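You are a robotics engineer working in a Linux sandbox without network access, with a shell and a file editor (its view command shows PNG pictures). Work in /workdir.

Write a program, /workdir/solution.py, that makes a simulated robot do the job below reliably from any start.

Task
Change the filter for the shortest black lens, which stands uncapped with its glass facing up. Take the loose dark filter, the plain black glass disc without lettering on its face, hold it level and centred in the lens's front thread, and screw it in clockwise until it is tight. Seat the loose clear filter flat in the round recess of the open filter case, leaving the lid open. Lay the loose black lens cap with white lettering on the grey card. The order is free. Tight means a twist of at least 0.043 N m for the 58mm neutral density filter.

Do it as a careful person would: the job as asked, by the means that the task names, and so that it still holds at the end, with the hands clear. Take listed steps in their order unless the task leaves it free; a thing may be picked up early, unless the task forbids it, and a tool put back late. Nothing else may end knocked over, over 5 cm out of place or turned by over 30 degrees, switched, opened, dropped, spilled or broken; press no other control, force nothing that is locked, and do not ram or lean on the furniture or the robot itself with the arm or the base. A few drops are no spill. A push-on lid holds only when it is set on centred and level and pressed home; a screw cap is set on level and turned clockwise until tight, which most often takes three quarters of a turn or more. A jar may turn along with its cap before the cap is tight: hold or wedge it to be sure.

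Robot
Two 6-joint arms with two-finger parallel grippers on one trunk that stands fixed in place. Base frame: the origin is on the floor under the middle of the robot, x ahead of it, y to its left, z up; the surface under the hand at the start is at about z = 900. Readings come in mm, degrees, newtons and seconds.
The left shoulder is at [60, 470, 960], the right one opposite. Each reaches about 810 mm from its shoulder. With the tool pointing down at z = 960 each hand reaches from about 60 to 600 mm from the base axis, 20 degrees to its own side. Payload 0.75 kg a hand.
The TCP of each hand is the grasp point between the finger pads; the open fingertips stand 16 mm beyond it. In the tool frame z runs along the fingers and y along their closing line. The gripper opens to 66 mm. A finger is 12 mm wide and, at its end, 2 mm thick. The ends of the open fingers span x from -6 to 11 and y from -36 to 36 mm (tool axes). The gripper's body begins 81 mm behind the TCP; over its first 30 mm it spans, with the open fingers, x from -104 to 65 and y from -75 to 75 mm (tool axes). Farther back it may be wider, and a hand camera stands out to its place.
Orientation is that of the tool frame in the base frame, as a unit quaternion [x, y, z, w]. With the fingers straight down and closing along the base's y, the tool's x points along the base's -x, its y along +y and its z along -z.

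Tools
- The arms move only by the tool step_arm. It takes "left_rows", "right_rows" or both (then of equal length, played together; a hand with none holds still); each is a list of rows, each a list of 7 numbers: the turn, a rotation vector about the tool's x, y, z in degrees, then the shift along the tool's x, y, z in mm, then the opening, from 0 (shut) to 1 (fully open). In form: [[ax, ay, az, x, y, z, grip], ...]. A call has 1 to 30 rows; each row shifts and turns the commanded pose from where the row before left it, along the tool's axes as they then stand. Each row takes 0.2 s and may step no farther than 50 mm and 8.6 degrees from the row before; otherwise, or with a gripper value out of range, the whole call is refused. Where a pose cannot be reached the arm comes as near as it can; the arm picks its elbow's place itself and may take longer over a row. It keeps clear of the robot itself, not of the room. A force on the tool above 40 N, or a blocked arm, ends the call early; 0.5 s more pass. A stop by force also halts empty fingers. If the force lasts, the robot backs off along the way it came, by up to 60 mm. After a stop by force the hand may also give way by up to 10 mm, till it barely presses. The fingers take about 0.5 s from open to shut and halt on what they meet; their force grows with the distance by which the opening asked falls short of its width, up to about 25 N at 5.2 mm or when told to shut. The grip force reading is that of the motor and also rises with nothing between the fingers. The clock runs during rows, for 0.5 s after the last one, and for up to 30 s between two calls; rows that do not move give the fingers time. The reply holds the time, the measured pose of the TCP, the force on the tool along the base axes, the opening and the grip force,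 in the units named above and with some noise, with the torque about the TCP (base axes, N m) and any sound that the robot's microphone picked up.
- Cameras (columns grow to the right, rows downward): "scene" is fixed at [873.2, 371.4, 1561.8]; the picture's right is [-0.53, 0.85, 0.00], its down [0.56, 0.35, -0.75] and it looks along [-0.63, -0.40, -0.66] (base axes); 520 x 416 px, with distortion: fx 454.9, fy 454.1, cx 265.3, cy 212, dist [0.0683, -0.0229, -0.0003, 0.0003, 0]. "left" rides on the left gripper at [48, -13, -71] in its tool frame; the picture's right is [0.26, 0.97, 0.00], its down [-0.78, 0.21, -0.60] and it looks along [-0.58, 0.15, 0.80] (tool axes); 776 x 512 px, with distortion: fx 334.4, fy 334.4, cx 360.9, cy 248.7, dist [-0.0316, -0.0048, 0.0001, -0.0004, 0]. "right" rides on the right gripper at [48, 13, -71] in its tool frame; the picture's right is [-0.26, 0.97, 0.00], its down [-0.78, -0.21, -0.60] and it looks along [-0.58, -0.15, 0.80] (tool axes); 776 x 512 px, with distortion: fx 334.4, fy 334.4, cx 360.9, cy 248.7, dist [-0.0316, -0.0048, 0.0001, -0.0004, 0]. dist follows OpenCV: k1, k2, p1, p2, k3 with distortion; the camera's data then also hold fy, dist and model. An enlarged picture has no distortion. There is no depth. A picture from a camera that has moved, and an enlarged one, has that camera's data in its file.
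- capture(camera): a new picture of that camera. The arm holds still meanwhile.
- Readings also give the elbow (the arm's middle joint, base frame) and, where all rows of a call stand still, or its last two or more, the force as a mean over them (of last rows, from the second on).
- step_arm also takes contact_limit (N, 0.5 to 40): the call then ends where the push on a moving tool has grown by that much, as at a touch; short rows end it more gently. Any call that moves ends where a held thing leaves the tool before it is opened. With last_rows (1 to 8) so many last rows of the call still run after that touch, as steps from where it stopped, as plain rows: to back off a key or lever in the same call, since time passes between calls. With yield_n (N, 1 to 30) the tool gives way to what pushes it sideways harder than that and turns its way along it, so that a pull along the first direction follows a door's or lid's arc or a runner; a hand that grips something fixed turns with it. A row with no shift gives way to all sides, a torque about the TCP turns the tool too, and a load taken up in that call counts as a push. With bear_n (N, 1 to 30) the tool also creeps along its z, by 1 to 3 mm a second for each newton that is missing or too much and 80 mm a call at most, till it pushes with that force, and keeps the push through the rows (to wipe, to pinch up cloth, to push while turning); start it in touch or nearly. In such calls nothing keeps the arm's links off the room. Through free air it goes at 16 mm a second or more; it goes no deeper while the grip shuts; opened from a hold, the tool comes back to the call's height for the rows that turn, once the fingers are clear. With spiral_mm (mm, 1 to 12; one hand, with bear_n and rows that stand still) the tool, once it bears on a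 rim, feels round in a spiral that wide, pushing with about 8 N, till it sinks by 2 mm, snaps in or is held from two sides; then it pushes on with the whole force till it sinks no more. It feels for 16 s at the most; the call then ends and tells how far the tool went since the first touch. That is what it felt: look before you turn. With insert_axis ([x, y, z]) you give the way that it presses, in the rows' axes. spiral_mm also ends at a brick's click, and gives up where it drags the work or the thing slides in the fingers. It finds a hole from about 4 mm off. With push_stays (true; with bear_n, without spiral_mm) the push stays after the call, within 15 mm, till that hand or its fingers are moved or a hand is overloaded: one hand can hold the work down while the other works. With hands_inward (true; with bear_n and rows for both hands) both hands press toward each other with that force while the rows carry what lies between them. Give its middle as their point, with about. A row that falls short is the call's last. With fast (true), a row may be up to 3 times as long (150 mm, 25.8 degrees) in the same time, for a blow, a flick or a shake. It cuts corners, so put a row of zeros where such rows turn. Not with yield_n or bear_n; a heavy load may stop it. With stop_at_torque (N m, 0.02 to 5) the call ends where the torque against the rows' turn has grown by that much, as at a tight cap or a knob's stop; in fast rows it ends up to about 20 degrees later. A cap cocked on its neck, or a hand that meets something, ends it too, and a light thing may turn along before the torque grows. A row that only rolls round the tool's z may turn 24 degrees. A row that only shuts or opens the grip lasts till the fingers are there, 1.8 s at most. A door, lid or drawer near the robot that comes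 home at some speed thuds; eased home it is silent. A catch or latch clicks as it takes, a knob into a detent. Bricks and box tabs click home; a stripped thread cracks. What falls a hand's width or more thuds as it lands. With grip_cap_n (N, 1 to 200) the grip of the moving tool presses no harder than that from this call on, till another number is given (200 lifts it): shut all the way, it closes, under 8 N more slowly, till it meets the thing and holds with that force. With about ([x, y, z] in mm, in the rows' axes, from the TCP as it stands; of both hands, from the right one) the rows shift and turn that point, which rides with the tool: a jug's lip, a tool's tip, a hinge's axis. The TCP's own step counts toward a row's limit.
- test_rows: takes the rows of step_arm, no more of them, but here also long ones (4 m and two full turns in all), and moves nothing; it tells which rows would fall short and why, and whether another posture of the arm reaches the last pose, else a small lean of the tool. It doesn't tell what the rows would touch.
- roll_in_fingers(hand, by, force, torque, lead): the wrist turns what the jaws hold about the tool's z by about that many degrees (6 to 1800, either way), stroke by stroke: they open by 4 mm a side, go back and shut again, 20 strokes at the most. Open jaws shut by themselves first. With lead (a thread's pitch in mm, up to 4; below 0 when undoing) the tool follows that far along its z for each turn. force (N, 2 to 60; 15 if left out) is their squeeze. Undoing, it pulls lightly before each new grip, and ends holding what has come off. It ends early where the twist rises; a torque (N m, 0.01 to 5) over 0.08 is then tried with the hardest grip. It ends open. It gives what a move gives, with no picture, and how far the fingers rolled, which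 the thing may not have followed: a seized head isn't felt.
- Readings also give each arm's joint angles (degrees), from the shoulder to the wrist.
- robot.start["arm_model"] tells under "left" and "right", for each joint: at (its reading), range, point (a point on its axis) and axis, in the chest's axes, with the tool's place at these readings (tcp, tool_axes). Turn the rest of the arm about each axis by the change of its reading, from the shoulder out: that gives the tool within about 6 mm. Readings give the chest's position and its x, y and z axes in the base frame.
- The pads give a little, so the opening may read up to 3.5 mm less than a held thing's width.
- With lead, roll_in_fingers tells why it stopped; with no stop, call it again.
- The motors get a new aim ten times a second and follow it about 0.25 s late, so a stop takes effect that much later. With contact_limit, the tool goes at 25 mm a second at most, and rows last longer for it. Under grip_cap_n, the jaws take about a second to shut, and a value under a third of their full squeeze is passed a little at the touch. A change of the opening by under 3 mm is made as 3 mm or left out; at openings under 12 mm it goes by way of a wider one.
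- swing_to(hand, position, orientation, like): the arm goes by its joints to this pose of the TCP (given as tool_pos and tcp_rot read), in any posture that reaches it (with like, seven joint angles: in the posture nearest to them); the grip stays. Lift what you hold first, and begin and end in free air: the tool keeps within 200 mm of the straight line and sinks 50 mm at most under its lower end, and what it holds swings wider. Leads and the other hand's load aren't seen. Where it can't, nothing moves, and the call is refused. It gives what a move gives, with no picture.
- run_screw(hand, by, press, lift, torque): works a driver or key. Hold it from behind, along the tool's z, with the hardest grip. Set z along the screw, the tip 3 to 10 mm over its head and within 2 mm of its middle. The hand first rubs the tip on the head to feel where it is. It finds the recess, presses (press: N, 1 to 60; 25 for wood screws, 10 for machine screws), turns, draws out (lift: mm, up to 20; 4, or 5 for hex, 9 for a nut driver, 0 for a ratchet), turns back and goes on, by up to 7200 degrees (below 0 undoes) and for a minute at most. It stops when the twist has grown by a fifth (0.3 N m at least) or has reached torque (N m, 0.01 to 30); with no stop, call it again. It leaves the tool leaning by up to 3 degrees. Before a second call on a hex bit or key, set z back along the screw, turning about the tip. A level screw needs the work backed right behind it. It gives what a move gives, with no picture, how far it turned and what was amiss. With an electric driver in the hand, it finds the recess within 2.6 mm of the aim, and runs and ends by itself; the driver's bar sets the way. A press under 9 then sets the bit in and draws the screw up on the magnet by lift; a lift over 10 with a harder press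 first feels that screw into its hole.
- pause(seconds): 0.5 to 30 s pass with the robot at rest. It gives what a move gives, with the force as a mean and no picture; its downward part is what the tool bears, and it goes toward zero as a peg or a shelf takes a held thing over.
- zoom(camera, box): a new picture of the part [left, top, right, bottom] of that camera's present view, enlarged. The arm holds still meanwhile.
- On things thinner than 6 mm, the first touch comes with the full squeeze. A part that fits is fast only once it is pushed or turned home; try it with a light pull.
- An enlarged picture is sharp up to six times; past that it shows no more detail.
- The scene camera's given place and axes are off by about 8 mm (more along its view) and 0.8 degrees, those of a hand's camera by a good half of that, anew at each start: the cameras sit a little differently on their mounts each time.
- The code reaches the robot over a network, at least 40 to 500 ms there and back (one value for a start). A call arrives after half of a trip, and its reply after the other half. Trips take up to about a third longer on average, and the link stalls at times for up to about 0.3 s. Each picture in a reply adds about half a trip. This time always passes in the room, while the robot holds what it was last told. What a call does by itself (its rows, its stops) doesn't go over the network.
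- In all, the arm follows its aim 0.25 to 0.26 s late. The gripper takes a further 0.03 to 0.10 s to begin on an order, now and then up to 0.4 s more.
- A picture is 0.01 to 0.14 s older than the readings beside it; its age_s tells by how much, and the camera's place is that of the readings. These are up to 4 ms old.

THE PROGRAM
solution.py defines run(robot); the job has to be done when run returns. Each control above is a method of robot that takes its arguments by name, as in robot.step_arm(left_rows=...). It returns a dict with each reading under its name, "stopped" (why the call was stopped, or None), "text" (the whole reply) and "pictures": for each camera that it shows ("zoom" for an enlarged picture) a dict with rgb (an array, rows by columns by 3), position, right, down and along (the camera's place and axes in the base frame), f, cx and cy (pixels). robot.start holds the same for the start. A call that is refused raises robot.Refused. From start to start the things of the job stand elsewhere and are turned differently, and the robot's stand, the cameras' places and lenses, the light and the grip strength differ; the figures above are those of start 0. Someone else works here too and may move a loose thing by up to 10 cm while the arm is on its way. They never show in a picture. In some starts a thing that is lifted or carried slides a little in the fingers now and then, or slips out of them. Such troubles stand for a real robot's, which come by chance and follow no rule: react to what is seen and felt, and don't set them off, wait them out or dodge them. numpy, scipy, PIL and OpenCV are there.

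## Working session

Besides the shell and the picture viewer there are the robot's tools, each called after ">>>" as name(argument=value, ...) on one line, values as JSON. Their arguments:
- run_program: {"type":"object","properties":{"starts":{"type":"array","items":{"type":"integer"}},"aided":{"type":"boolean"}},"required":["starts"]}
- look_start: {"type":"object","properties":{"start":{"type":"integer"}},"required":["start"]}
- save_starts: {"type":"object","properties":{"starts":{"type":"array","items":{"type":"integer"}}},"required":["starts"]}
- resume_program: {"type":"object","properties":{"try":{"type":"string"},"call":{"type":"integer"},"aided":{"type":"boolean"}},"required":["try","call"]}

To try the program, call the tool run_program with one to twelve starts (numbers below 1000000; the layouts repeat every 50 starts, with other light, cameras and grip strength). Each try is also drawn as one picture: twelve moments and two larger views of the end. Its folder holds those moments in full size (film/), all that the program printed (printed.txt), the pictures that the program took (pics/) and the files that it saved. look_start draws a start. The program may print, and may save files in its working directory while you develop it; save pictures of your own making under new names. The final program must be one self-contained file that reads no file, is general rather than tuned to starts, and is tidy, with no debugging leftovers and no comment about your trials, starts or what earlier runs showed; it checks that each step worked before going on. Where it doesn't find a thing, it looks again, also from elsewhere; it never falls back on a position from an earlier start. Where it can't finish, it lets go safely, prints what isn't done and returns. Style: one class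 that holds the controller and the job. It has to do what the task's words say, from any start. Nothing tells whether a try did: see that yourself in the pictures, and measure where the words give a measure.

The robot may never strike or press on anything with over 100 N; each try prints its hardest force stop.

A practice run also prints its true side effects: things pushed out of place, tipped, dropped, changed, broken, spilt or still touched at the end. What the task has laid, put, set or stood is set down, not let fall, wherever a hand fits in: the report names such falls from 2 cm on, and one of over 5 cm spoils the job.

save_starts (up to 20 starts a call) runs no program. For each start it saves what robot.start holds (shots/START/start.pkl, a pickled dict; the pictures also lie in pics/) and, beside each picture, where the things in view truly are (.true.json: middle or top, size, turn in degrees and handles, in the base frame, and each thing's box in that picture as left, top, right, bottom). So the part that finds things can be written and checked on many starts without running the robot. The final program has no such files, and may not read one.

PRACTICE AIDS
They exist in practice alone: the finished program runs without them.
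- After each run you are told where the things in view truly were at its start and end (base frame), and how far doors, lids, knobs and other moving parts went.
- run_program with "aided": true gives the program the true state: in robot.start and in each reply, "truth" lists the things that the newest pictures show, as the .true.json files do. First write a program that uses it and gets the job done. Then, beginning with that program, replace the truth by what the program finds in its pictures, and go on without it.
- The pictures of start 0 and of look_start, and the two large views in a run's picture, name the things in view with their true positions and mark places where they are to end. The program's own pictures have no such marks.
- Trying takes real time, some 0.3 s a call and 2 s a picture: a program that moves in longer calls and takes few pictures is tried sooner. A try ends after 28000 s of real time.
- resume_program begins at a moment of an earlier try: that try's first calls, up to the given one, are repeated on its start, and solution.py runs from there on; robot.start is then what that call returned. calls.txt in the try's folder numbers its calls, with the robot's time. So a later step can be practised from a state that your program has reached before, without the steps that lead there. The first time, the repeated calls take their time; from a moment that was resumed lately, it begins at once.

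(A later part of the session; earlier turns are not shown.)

```bash
cd /workdir; cat dev/p3.py
```

```text
class Setback(Exception):
    """A step didn't go as it should."""


class FilterChange:
    """Moves the arms and does the job."""

    def __init__(self, robot):
        self.robot, self.readings = robot, {}
        self.places = {}                     # where the things on the table were last seen
        self.origins = {}                    # where each disc was picked up
        self.wood = np.zeros(MIDDLE.shape[:2], bool)      # where the table's top has been seen
        self.lens = on_table((0, 0))         # the lens's foot, as last measured from close by
        self.screwed = 0.0                   # how far the dark filter has been turned since it was set on
        self.slid = False                    # whether the lens has been slid nearer
        self.arms = [new_arm(name, robot.start) for name in SIDE]
        self.note(robot.start)

    # ------------------------------------------------------------------------------------- moving

    def note(self, reply):
        self.readings.update(reply)
        for arm in self.arms:
            arm.q = refine(arm, np.array(self.readings[arm.name + "_joint angles"])[JOINTS],
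                           self.readings[arm.name + "_tool_pos"],
                           Rotation.from_quat(self.readings[arm.name + "_tcp_rot"]).as_matrix())
        return reply

    def command(self, arm, aim):
        """Give the joints an absolute command near where they stand; tells why they stopped, if they did."""
        position, axes, _ = forward(arm, aim)
        reply = self.note(self.robot.swing_to(hand=arm.name, position=position.tolist(),
                                              orientation=Rotation.from_matrix(axes).as_quat().tolist(),
                                              like=self.readings[arm.name + "_joint angles"]))
        arm.aim = None if reply["stopped"] else aim
        return reply["stopped"]

    def rest(self, arm, push=0.0, roll=0.0):
        """Put the command in the middle of the joints' friction, where nothing creeps, or push and twist from there."""
        if self.command(arm, arm.q + lead(arm, arm.q) + push * PRESS + roll * arm.spin * np.eye(6)[5]):
            raise Setback(f"the {arm.name} arm doesn't come to rest")

    def play(self, arm, rows, **options):
        """Run rows of six numbers with the arm's present opening; tells why they stopped, if they did."""
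        rows = [[*map(float, row), arm.grip] for row in rows]
        for first in range(0, len(rows), 30):
            reply = self.note(self.robot.step_arm(**{arm.name + "_rows": rows[first:first + 30]}, **options))
            if reply["stopped"]:
                arm.aim = None
                return reply["stopped"]
        return None

    def move(self, arm, position, axes, pace):
        """Go straight to a true pose; tells the way each joint last turned, or None if the move was stopped."""
        if arm.aim is None:
            self.rest(arm)
        arm.parked = False
        path, ways = straight_path(arm, position, axes, pace)
        aims = path + lead(arm, path, ways)
        if np.linalg.norm(position - tool_pose(arm, arm.q)[0]) < 4 and np.abs(path[-1] - arm.q).max() < 3:
            stopped = self.command(arm, aims[-1])
        else:
            poses = [forward(arm, aim) for aim in (arm.aim, *aims)]
            arm.aim = aims[-1]
            stopped = self.play(arm, [row for ends in zip(poses, poses[1:]) for row in rows_between(*ends)] + [np.zeros(6)])
        if arm.held and not self.holds(arm):
            raise Setback(f"the {arm.held.name} has slipped out")
        return None if stopped else ways[-1]

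    def reach(self, arm, tip, axes, within=5.0, pace=25.0, upright=1.4):
        """Bring the fingertips within some mm of a point, or upright times that in height, correcting as needed.

        The less exact the pose has to be, the farther it keeps from the arm's full stretch, where
        friction reads as a force large enough to stop a move.
        """
        position, axes = leaning(arm, tip, axes, np.clip(5 * within, STRETCH, 25))

        def miss_by():
            now, facing = tips(arm)
            return max(np.linalg.norm((now - tip)[:2]), abs(now[2] - tip[2]) / upright,
                       0.7 * np.linalg.norm(turned(facing @ axes.T)))

        trim, hindered = arm.trim, 0
        for attempt in range(30):
            ways = self.move(arm, position, axes, pace)
            if ways is not None:
                learn_lead(arm, ways)
                if miss_by() < within * max(1, attempt / 12):
                    self.rest(arm)
                    if miss_by() < 1.2 * within * max(1, attempt / 12):
                        return
            hindered = hindered + 1 if ways is None or miss_by() > within + 1.5 else 0
            if hindered > 4:
                break
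        arm.trim = trim
        raise Setback("the hand doesn't come to its place")

    def rise(self, arm, height=CRUISE):
        tip, axes = tips(arm)
        if tip[2] < TABLE + height - 10:
            self.reach(arm, on_table(tip, height), axes, pace=15.0)

    def park(self, arm):
        if not arm.parked:
            self.rise(arm)
            self.reach(arm, on_table((250, 470 * SIDE[arm.name]), 210), attitude(0), within=15.0)
            arm.parked = True

    def travel(self, arm, spot, axes, height=CRUISE):
        """Go over a spot, high above all things and with the other arm out of the way."""
        self.park(self.arms[arm is self.arms[0]])
        self.rise(arm)
        self.reach(arm, on_table(spot, height), axes)

    def roll(self, arm, by, pace, **options):
        """Turn the hand clockwise about its own axis; tells how far it went."""
        start, count = arm.q[5], int(abs(by) / pace) + 1
        arm.aim = arm.aim + np.eye(6)[5] * by * arm.spin
        self.play(arm, [[0, 0, by / count, 0, 0, 0]] * count, **options)
        return arm.spin * (arm.q[5] - start)

    def twist(self, arm):
        """The torque that works against a clockwise roll, the wrist's own friction included."""
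        return -Rotation.from_quat(self.readings[arm.name + "_tcp_rot"]).inv().apply(self.readings[arm.name + "_moment"])[2]

    def holds(self, arm):
        """Whether the shut fingers stand a disc's width apart."""
        return arm.grip == 0 and 54.5 < self.readings[arm.name + "_finger_gap"] < 63.5

    def shut(self, arm):
        arm.grip = 0.0
        self.play(arm, np.zeros((7, 6)), grip_cap_n=SQUEEZE)
        if not self.holds(arm):
            raise Setback("the fingers didn't close on the disc")

    def release(self, arm):
        arm.grip, arm.held = 1.0, None
        self.play(arm, np.zeros((4, 6)))

    # ------------------------------------------------------------------------------------ looking

    def remember(self, found, eye, axes):
        """Note where things are; nothing is taken to have jumped farther than someone would move it."""
        for name, fit in found.items():
            spot = on_plane(eye, axes, fit.centre)
            if name not in self.places or np.linalg.norm(spot - self.places[name].spot) < 140:
                side = axes @ fit.axes[:, 0]
                self.places[name] = SimpleNamespace(spot=spot, yaw=np.degrees(np.arctan2(side[1], side[0])))

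    def snap(self, arm, box=None):
        """A picture by a hand's camera, or of a part of its view; it is taken again if the arm was still settling."""
        for _ in range(3):
            reply = self.robot.zoom(camera=arm.name, box=box) if box else self.robot.capture(camera=arm.name)
            pic = picture(reply["pictures"]["zoom" if box else arm.name])
            position, axes, _ = forward(arm, arm.q)
            if abs((position + axes @ arm.eye - pic.eye)[2]) < 0.8:
                break
            self.note(self.robot.pause(seconds=0.5))
        return pic

    def close_up(self, arm, centre, size):
        """An enlarged picture of what lies within size mm of a point in the camera's frame."""
        whole = arm.camera.size
        half = min(size * arm.camera.f[0] / centre[2] / whole[1], 0.49) * whole
        middle = np.clip(pixels(arm.camera, centre), half, whole - half)
        return self.snap(arm, np.append(middle - half, middle + half).astype(int).tolist())

    def look(self, arm):
        pic = self.snap(arm)
        hide_fingers(pic, *camera_mount(arm))
        eye, axes = camera_pose(arm, arm.q)
        found = detect(pic, eye, axes, 450, 1 if arm.calibrated else 4)
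        self.remember(found, eye, axes)
        if arm.calibrated:
            self.wood |= sample(pic.yellow, pixels(pic, (MIDDLE - eye) @ axes)) > 0.5 * np.nanpercentile(pic.yellow, 85)
        return found

    def look_out(self, arm, lookout):
        x, y, yaw = lookout
        self.travel(arm, (x, y * SIDE[arm.name]), attitude(yaw * SIDE[arm.name]), 190)
        self.look(arm)

    def look_at_scene(self, raw, names):
        pic = picture(raw)
        found = detect(pic, pic.eye, pic.axes, 1500, 1)
        self.remember({name: found[name] for name in names if name in found}, pic.eye, pic.axes)

    def spot_of(self, name):
        """Where a thing was last seen; if that isn't known, both hands and the scene camera search."""
        for arm in sorted(self.arms, key=lambda arm: arm.parked):
            for lookout in LOOKOUTS:
                if name not in self.places:
                    self.look_out(arm, lookout)
        if name not in self.places:
            for arm in self.arms:
                self.park(arm)
            self.look_at_scene(self.robot.capture(camera="scene")["pictures"]["scene"], [name])
        if name not in self.places:
            raise Setback(f"the {name} isn't to be found")
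        return self.places[name].spot

    def taken(self, name):
        """Whether a disc has been picked up and not been seen on the table since."""
        return name in self.origins and name not in self.places

    def nearest_arm(self, name):
        spot = self.spot_of(name)
        return min(self.arms, key=lambda arm: distance(arm, spot))

    def locate(self, arm, name):
        """Look at a thing from above, if need be from two more sides, and tell where it is now."""
        spot = self.spot_of(name)
        for swing, short, height in ((0, 0, CRUISE), (25, 70, 160), (-70, 40, 140)):
            yaw = bearing(arm, spot) + swing
            self.travel(arm, spot - (short + RIMS[name].radius) * heading(yaw), attitude(yaw), height)
            if name in self.look(arm):
                return self.places[name].spot
        del self.places[name]
        raise Setback(f"the {name} is no longer where it was")

    def measure(self, arm, shape, spot, frame, slack, least, pic=None, **doubts):
        """Fit a shape that is thought to stand at a spot; least is the share of its outline that has to show."""
        if pic is None:
            eye, axes = camera_pose(arm, arm.q)
            pic = self.close_up(arm, (spot + UP * shape.height - eye) @ axes, shape.radius + slack + 6)
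        eye, axes = camera_pose(arm, arm.q)
        fit = fit_outline(pic, shape, (spot - eye) @ axes, axes.T @ frame, slack, **doubts)
        if fit is None or fit.share < least:
            raise Setback("a thing isn't where it was expected")
        fit.pic, fit.up = pic, axes @ fit.axes[:, 2]
        fit.spot = eye + axes @ fit.centre + shape.height * (fit.up - frame[:, 2])
        return fit

    def survey(self, arm):
        """Calibrate an arm on its own fingertips and on two things that it sees from several sides."""
        marks, seen = [], []
        for lookout in LOOKOUTS:
            self.look_out(arm, lookout)
            marks = [name for name in ("dark", "clear", "case", "cap")
                     if name in self.places and distance(arm, self.places[name].spot) < 610]
            if len(marks) > 1:
                break
        for mark, swing, lean, short, height in VIEWS * 2 * bool(marks):
            if len(seen) >= len(VIEWS) and arm.fingers:
                break
            name = marks[mark % len(marks)]
            spot = self.places[name].spot
            yaw = bearing(arm, spot) + swing
            self.travel(arm, spot - short * heading(yaw), attitude(yaw, lean), height)
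            if not arm.fingers:
                eye, gaze = camera_mount(arm)
                arm.fingers = fit_fingers(self.close_up(arm, ([3, 0, 8] - eye) @ gaze, 38), eye, gaze, 12)
            rough = self.look(arm).get(name)
            if rough:
                pic = self.close_up(arm, rough.centre, RIMS[name].radius + 12)
                fit = fit_outline(pic, RIMS[name], rough.centre, rough.axes, 2.5)
                if fit and fit.share > 0.65:
                    seen.append(SimpleNamespace(name=name, q=arm.q, fit=fit))
        if len(seen) < 4 or not arm.fingers:
            raise Setback(f"the {arm.name} hand saw too little to calibrate itself")
        calibrate(arm, seen)
        self.look_out(arm, LOOKOUTS[0])

    # ----------------------------------------------------------------------------------- planning

    def room(self, points, ignored):
        """How far points are from each thing that is in the way; the case's lid may lie on either side."""
        things = {name: (place.spot, *BULK[name]) for name, place in self.places.items() if name not in ignored}
        for side in (-1, 1) if "case" in things else ():
            things["lid", side] = (things["case"][0] + 78 * side * heading(self.places["case"].yaw), 50, 11)
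        return {name: np.maximum(np.linalg.norm((points - spot)[:, :2], axis=1) - radius, points[:, 2] - TABLE - height).min()
                for name, (spot, radius, height) in things.items()}

    def way_in(self, arm, name, spot, lean, target=None):
        """The attitude with this lean that leaves most room to hold a disc at a spot; None if there is none."""
        options = []
        for swing in range(-150, 151, 15):
            axes = attitude(bearing(arm, spot) + swing, lean)
            position = gripping(name, spot, axes) - TIP * axes[:, 2]
            room = self.room(position + HAND @ axes.T, (name, target, "card"))
            if room.get("lens", 99) > 6:
                options.append((sum(max(25 - gap, 0) ** 2 for gap in room.values()) + 0.1 * abs(swing), position, axes))
        for _, position, axes in sorted(options, key=lambda option: option[0]):
            if joints_for(arm, position + 8 * UP, axes, spare=22) is not None:
                return axes
        return None

    def ways(self, name, spot, target=None):
        """The arms and leans with which a disc can be held at a spot, the most upright first."""
        ways = [(arm, lean) for lean in LEANS for arm in sorted(self.arms, key=lambda arm: distance(arm, spot))
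                if self.way_in(arm, name, spot, lean, target) is not None]
        if not ways:
            raise Setback(f"no hand can hold the {name} there")
        return [(arm, lean) for arm, lean in ways if lean <= ways[0][1] + 8]

    def bare_spot(self, name, givers, takers):
        """A roomy spot on the table where one of the givers can lay a disc for one of the takers, and that giver."""
        bare = cv2.erode(self.wood.astype(np.uint8), cv2.getStructuringElement(cv2.MORPH_ELLIPSE, (9, 9)), borderValue=0)
        rooms = [(min(self.room(spot[None], (name,)).values(), default=99), spot) for spot in MIDDLE[bare > 0]]
        spots = [spot for room, spot in sorted(rooms, key=lambda r: 0.02 * abs(r[1][1]) - min(r[0], 70)) if room > 36]

        def suits(spot, arm, lean):
            axes = attitude(bearing(arm, spot), lean)
            return (joints_for(arm, spot - TIP * axes[:, 2] + 12 * UP, axes, spare=22) is not None
                    and self.way_in(arm, name, spot, lean) is not None)

        for taker in takers:
            for giver in givers:
                for spot in spots:
                    if suits(spot, *giver) and suits(spot, *taker):
                        return spot, giver
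        raise Setback(f"there is no free place for the {name}")

    # ----------------------------------------------------------------------------------- handling

    def grasp(self, arm, name, spot, axes, lean):
        """Close the fingers on a disc that has just been measured."""
        self.reach(arm, gripping(name, spot, axes), axes, within=0.7, pace=5.0, upright=1.0)
        self.shut(arm)
        tip, axes = tips(arm)
        arm.held = SimpleNamespace(name=name, lean=lean, foot=(spot - tip) @ axes, frame=axes.T)

    def pick(self, arm, name, lean):
        spot = self.locate(arm, name)
        axes = self.way_in(arm, name, spot, lean)
        if axes is None:
            raise Setback(f"the {name} is out of this hand's reach")
        self.travel(arm, spot, axes)
        self.reach(arm, gripping(name, spot, axes) + UP * (HOVER + 4), axes, within=2.0, pace=15.0)
        fit = self.measure(arm, RIMS[name], spot, np.eye(3), 5, 0.45, tilt=1.0)
        if face_of(fit.pic, fit) not in (name, None):
            del self.places[name]
            raise Setback(f"this is not the {name}")
        self.grasp(arm, name, fit.spot, axes, lean)
        self.origins[name] = self.places.pop(name).spot
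        self.rise(arm, 30)
        self.check_hold(arm)

    def fetch(self, name, takers):
        """Get a disc into the first hand of these (arm, lean) that can take it; if none can, lay it nearer first."""
        for _ in range(2):
            spot = self.spot_of(name)
            for arm, lean in takers:
                if self.way_in(arm, name, spot, lean) is not None:
                    self.pick(arm, name, lean)
                    return arm, lean
            between, (arm, lean) = self.bare_spot(name, self.ways(name, spot), takers)
            self.pick(arm, name, lean)
            self.set_down(arm, between)
        raise Setback(f"the {name} doesn't come within reach")

    def check_hold(self, arm, pic=None):
        """Measure how a disc sits in the fingers."""
        tip, axes = tips(arm)
        held = arm.held
        fit = self.measure(arm, RIMS[held.name], tip + axes @ held.foot, axes @ held.frame, 4, 0.45, pic)
        held.foot = (fit.spot - tip) @ axes
        tilt = np.degrees(np.linalg.norm(np.cross(fit.up @ axes, held.frame[:, 2])))
        if tilt > (9 if held.name == "cap" else 4):
            raise Setback(f"the {held.name} has tipped in the fingers")

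    def carry(self, arm, spot, axes, within, pace=5.0, upright=1.4):
        """Bring the foot of the held disc to a spot."""
        self.reach(arm, spot - axes @ arm.held.foot, axes, within, pace, upright)

    def set_down(self, arm, spot):
        """Lay the held disc on the table or the card."""
        name = arm.held.name
        axes = self.way_in(arm, name, spot, arm.held.lean)
        if axes is None:
            raise Setback(f"there is no way to lay the {name} down")
        self.travel(arm, spot, axes)
        self.carry(arm, spot + UP * 12, axes, 2.5, pace=15.0)
        self.carry(arm, spot + UP * 2, axes, 2.0, pace=3.0)
        self.release(arm)
        self.places[name] = SimpleNamespace(spot=on_table(spot), yaw=0.0)
        self.rise(arm)

    def lower(self, arm):
        """Let the hand sink where it is, till what it holds is borne by something."""
        for _ in range(30):
            height = tips(arm)[0][2]
            self.rest(arm, push=1.6)
            if height - tips(arm)[0][2] < 1.0:
                return

    def recover(self):
        """After a setback, put back what a hand holds, and go up with open fingers."""
        for arm in self.arms:
            if arm.held and self.holds(arm):
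                try:
                    self.set_down(arm, self.origins[arm.held.name])
                except Setback:
                    if self.holds(arm):
                        self.lower(arm)
            arm.held = None
            if arm.grip < 1:
                if self.readings[arm.name + "_finger_gap"] < 50:
                    self.rise(arm)
                self.rest(arm)
                self.release(arm)
            self.rise(arm)

    # ------------------------------------------------------------------------ the cap and the case

    def calibrate_arms(self):
        for arm in self.arms:
            if not arm.calibrated:
                self.survey(arm)

    def lay_cap(self):
        def on_card(spot):
            card = self.places["card"]
            return (np.abs((spot - card.spot) @ turn([0, 0, card.yaw]))[:2] < RIMS["card"].half - 32).all()

        arm = self.nearest_arm("card")
        for _ in range(4):
            top = self.locate(arm, "card") + UP * RIMS["card"].height
            if on_card(self.spot_of("cap")) and on_card(self.locate(arm, "cap")):
                return
            arm, _ = self.fetch("cap", self.ways("cap", top))
            self.set_down(arm, top)
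        raise Setback("the cap doesn't lie wholly on the card")

    def measure_case(self, arm, spot, least):
        """The middle of the recess's floor, and the picture that shows it."""
        fit = self.measure(arm, RIMS["case"], spot, turn([0, 0, self.places["case"].yaw]), 5, least, tilt=0.5, rise=1.0)
        return fit.spot + RECESS, fit.pic

    def inspect_case(self, arm, spot):
        """How far the clear filter lies off the middle of the recess, from each of two sides that it is seen from."""
        offsets = []
        for swing in (60, -60):
            self.travel(arm, spot, attitude(bearing(arm, spot) + swing))
            floor, pic = self.measure_case(arm, spot, 0.5)
            foot = find_glass(pic, *camera_pose(arm, arm.q), "clear", floor, 0.0)
            if foot is not None:
                offsets.append(foot - floor)
        return offsets

    def set_in_case(self, arm, spot, axes, allowance):
        """Set the held filter into the recess, allowing for how far it is apt to land off its aim."""
        self.carry(arm, spot + UP * 13, axes, 1.2, pace=10.0)
        floor, pic = self.measure_case(arm, spot, 0.4)
        tip, facing = tips(arm)
        foot = find_glass(pic, *camera_pose(arm, arm.q), "clear", tip + facing @ arm.held.foot, 2.0)
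        if foot is None:
            raise Setback("the clear filter has shifted in the fingers")
        arm.held.foot = (foot - tip) @ facing
        self.carry(arm, floor - allowance + UP * 5, axes, 0.8, upright=2.0)
        self.carry(arm, floor - allowance + UP * 1.4, axes, 0.4, upright=2.0)
        self.release(arm)

    def seat_clear(self):
        spot = self.locate(self.nearest_arm("case"), "case")
        takers = self.ways("clear", spot + RECESS, "case")
        (arm, lean), allowance = takers[0], np.zeros(3)
        for _ in range(6):
            offsets = self.inspect_case(arm, spot) if self.taken("clear") else []
            if offsets and np.linalg.norm(offsets, axis=1).max() < PLAY:
                return
            if not offsets:
                arm, lean = self.fetch("clear", takers)
            axes = self.way_in(arm, "clear", spot + RECESS, lean, "case")
            if axes is None:
                raise Setback("there is no way into the case")
            self.travel(arm, spot, axes)
            if offsets:
                offset = np.mean(offsets, 0)
                allowance += np.clip(0.5 * offset, -0.6, 0.6)
                self.reach(arm, spot + UP * 28, axes, within=2.0, pace=15.0)
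                self.grasp(arm, "clear", self.measure_case(arm, spot, 0.5)[0] + offset + UP * 0.7, axes, lean)
            self.set_in_case(arm, spot, axes, allowance)
        raise Setback("the clear filter doesn't sink into the recess")

    # ----------------------------------------------------------------------------------- the lens

    def hover_over_lens(self, arm, way=1):
        """Go just above the lens, with the wrist wound up for a stroke clockwise (way 1) or back; tells that attitude."""
        mouth, ahead = self.lens + MOUTH, bearing(arm, self.lens)
        q = joints_for(arm, *leaning(arm, mouth, attitude(ahead), STRETCH))
        axes = attitude(ahead + way * STROKE / 2 + arm.spin * q[5])
        self.rise(arm, MOUTH[2] + HOVER + 4)
        self.reach(arm, mouth + UP * (HOVER + 2), axes, within=2.0, pace=10.0, upright=2.0)
        return axes

    def measure_lens(self, arm):
        """Measure anew where the lens stands, while the dark filter hides a part of it; tells the picture."""
        fit = self.measure(arm, RIMS["lens"], self.lens, np.eye(3), 6, 0.36, tilt=0.02, rise=0.02)
        self.lens = fit.spot
        self.places["lens"].spot = on_table(self.lens)
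        return fit.pic

    def inspect_dark(self, arm):
        """From the lens's mouth to the foot of the dark filter; None if that isn't on the lens."""
        pic = self.measure_lens(arm)
        foot = find_glass(pic, *camera_pose(arm, arm.q), "dark", self.lens + MOUTH - UP, 2.5)
        return None if foot is None else foot - self.lens - MOUTH

    def grip_dark(self, arm, offset, axes):
        self.reach(arm, self.lens + MOUTH + np.append(offset[:2], 2.7), axes, within=0.9, pace=3.0, upright=1.0)
        self.shut(arm)

    def run_in(self, arm):
        """Turn the gripped filter by a stroke, and let go; a lens that stands far off is slid nearer by its filter."""
        self.rest(arm, PUSH)
        self.screwed += self.roll(arm, min(STROKE, THREAD - self.screwed), 11.5, stop_at_torque=0.06)
        self.rest(arm)
        excess = distance(arm, self.lens) - EASY_REACH
        offset = self.inspect_dark(arm) if excess > 8 and not self.slid else None
        if offset is not None and offset[2] < -0.4:
            self.slid = True
            tip, axes = tips(arm)
            self.reach(arm, tip - min(excess, 30) * heading(bearing(arm, tip)), axes, within=2.5, pace=4.0)
            self.rest(arm, PUSH)
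            self.rest(arm)
            self.lens[:2] += (tips(arm)[0] - tip)[:2]
        self.release(arm)

    def tighten(self, arm):
        """Turn the gripped filter bit by bit, and let go; tells whether it has stood the twist that counts as tight.

        Fingertips that come near the lens's rim might turn the lens itself, so their twist doesn't count.
        """
        firm = 0
        for step in range(int(STROKE / 10)):
            if step % 6 == 0:
                self.rest(arm, PUSH + np.clip((self.screwed - THREAD - 40) / 300, 0, 0.6), roll=0.5)
            self.screwed += self.roll(arm, 10, 4.0)
            if (tips(arm)[0] - self.lens - MOUTH)[2] < 0.9:
                break
            firm = firm + 1 if self.twist(arm) > TIGHT else 0
            if firm == 3:
                break
        self.rest(arm, roll=0.6)
        self.release(arm)
        return firm == 3

    def set_on_lens(self, arm):
        """Set the held filter level and centred on the lens's thread, and give it its first stroke."""
        axes = self.hover_over_lens(arm)
        self.check_hold(arm, self.measure_lens(arm))
        self.carry(arm, self.lens + MOUTH + UP * 7, axes, 1.2, upright=2.0)
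        self.carry(arm, self.lens + MOUTH + UP * 1.5, axes, 0.7, upright=2.4)
        arm.held, self.screwed = None, 0.0
        self.run_in(arm)

    def take_off_lens(self, arm, offset):
        """Undo a filter that hasn't caught the thread as it should, and keep it in the hand."""
        for _ in range(int(min(self.screwed, THREAD + 60) / STROKE + 1.1)):
            self.release(arm)
            self.grip_dark(arm, offset, self.hover_over_lens(arm, -1))
            self.rest(arm, PUSH)
            self.roll(arm, -STROKE, 11.5)
            self.rest(arm)
        tip, axes = tips(arm)
        arm.held = SimpleNamespace(name="dark", lean=0, foot=np.array([0, 0, (tip - self.lens - MOUTH)[2]]), frame=axes.T)

    def screw_in_dark(self):
        arm, tight = self.nearest_arm("lens"), False
        self.lens[:2] = self.locate(arm, "lens")[:2]
        for _ in range(12):
            axes = self.hover_over_lens(arm)
            offset = self.inspect_dark(arm) if self.taken("dark") else None
            felt_tight, tight = tight, False
            if offset is None:
                self.lens = self.measure(arm, RIMS["lens"], self.lens, np.eye(3), 4, 0.7, tilt=1.0, rise=1.0).spot
                self.fetch("dark", [(arm, 0)])
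                self.travel(arm, self.lens, attitude(bearing(arm, self.lens)))
                self.set_on_lens(arm)
            elif np.linalg.norm(offset[:2]) > 1.2 or (offset[2] > -0.8 and (felt_tight or self.screwed > 2 * THREAD)):
                self.take_off_lens(arm, offset)
                self.set_on_lens(arm)
            elif felt_tight:
                return
            elif self.screwed < THREAD - 50:
                self.grip_dark(arm, offset, axes)
                self.run_in(arm)
            else:
                self.grip_dark(arm, offset, axes)
                tight = self.tighten(arm)
        raise Setback("the dark filter doesn't get tight")

    # ------------------------------------------------------------------------------------ the job

    def clear_away(self):
        for arm in self.arms:
            self.park(arm)

    def run(self):
        self.look_at_scene(self.robot.start["pictures"]["scene"], ("lens", "case", "card"))
        for task, step in (("calibrate the arms", self.calibrate_arms), ("lay the cap on the card", self.lay_cap),
                           ("seat the clear filter in the case", self.seat_clear),
                           ("screw in the dark filter", self.screw_in_dark), ("take the hands away", self.clear_away)):
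            for _ in range(6):
                try:
                    self.recover()
                    step()
                    break
                except (Setback, self.robot.Refused, np.linalg.LinAlgError) as setback:
                    print(f"Trying to {task}: {setback}")
            else:
                print(f"Not done: {task}")


def run(robot):
    FilterChange(robot).run()
```

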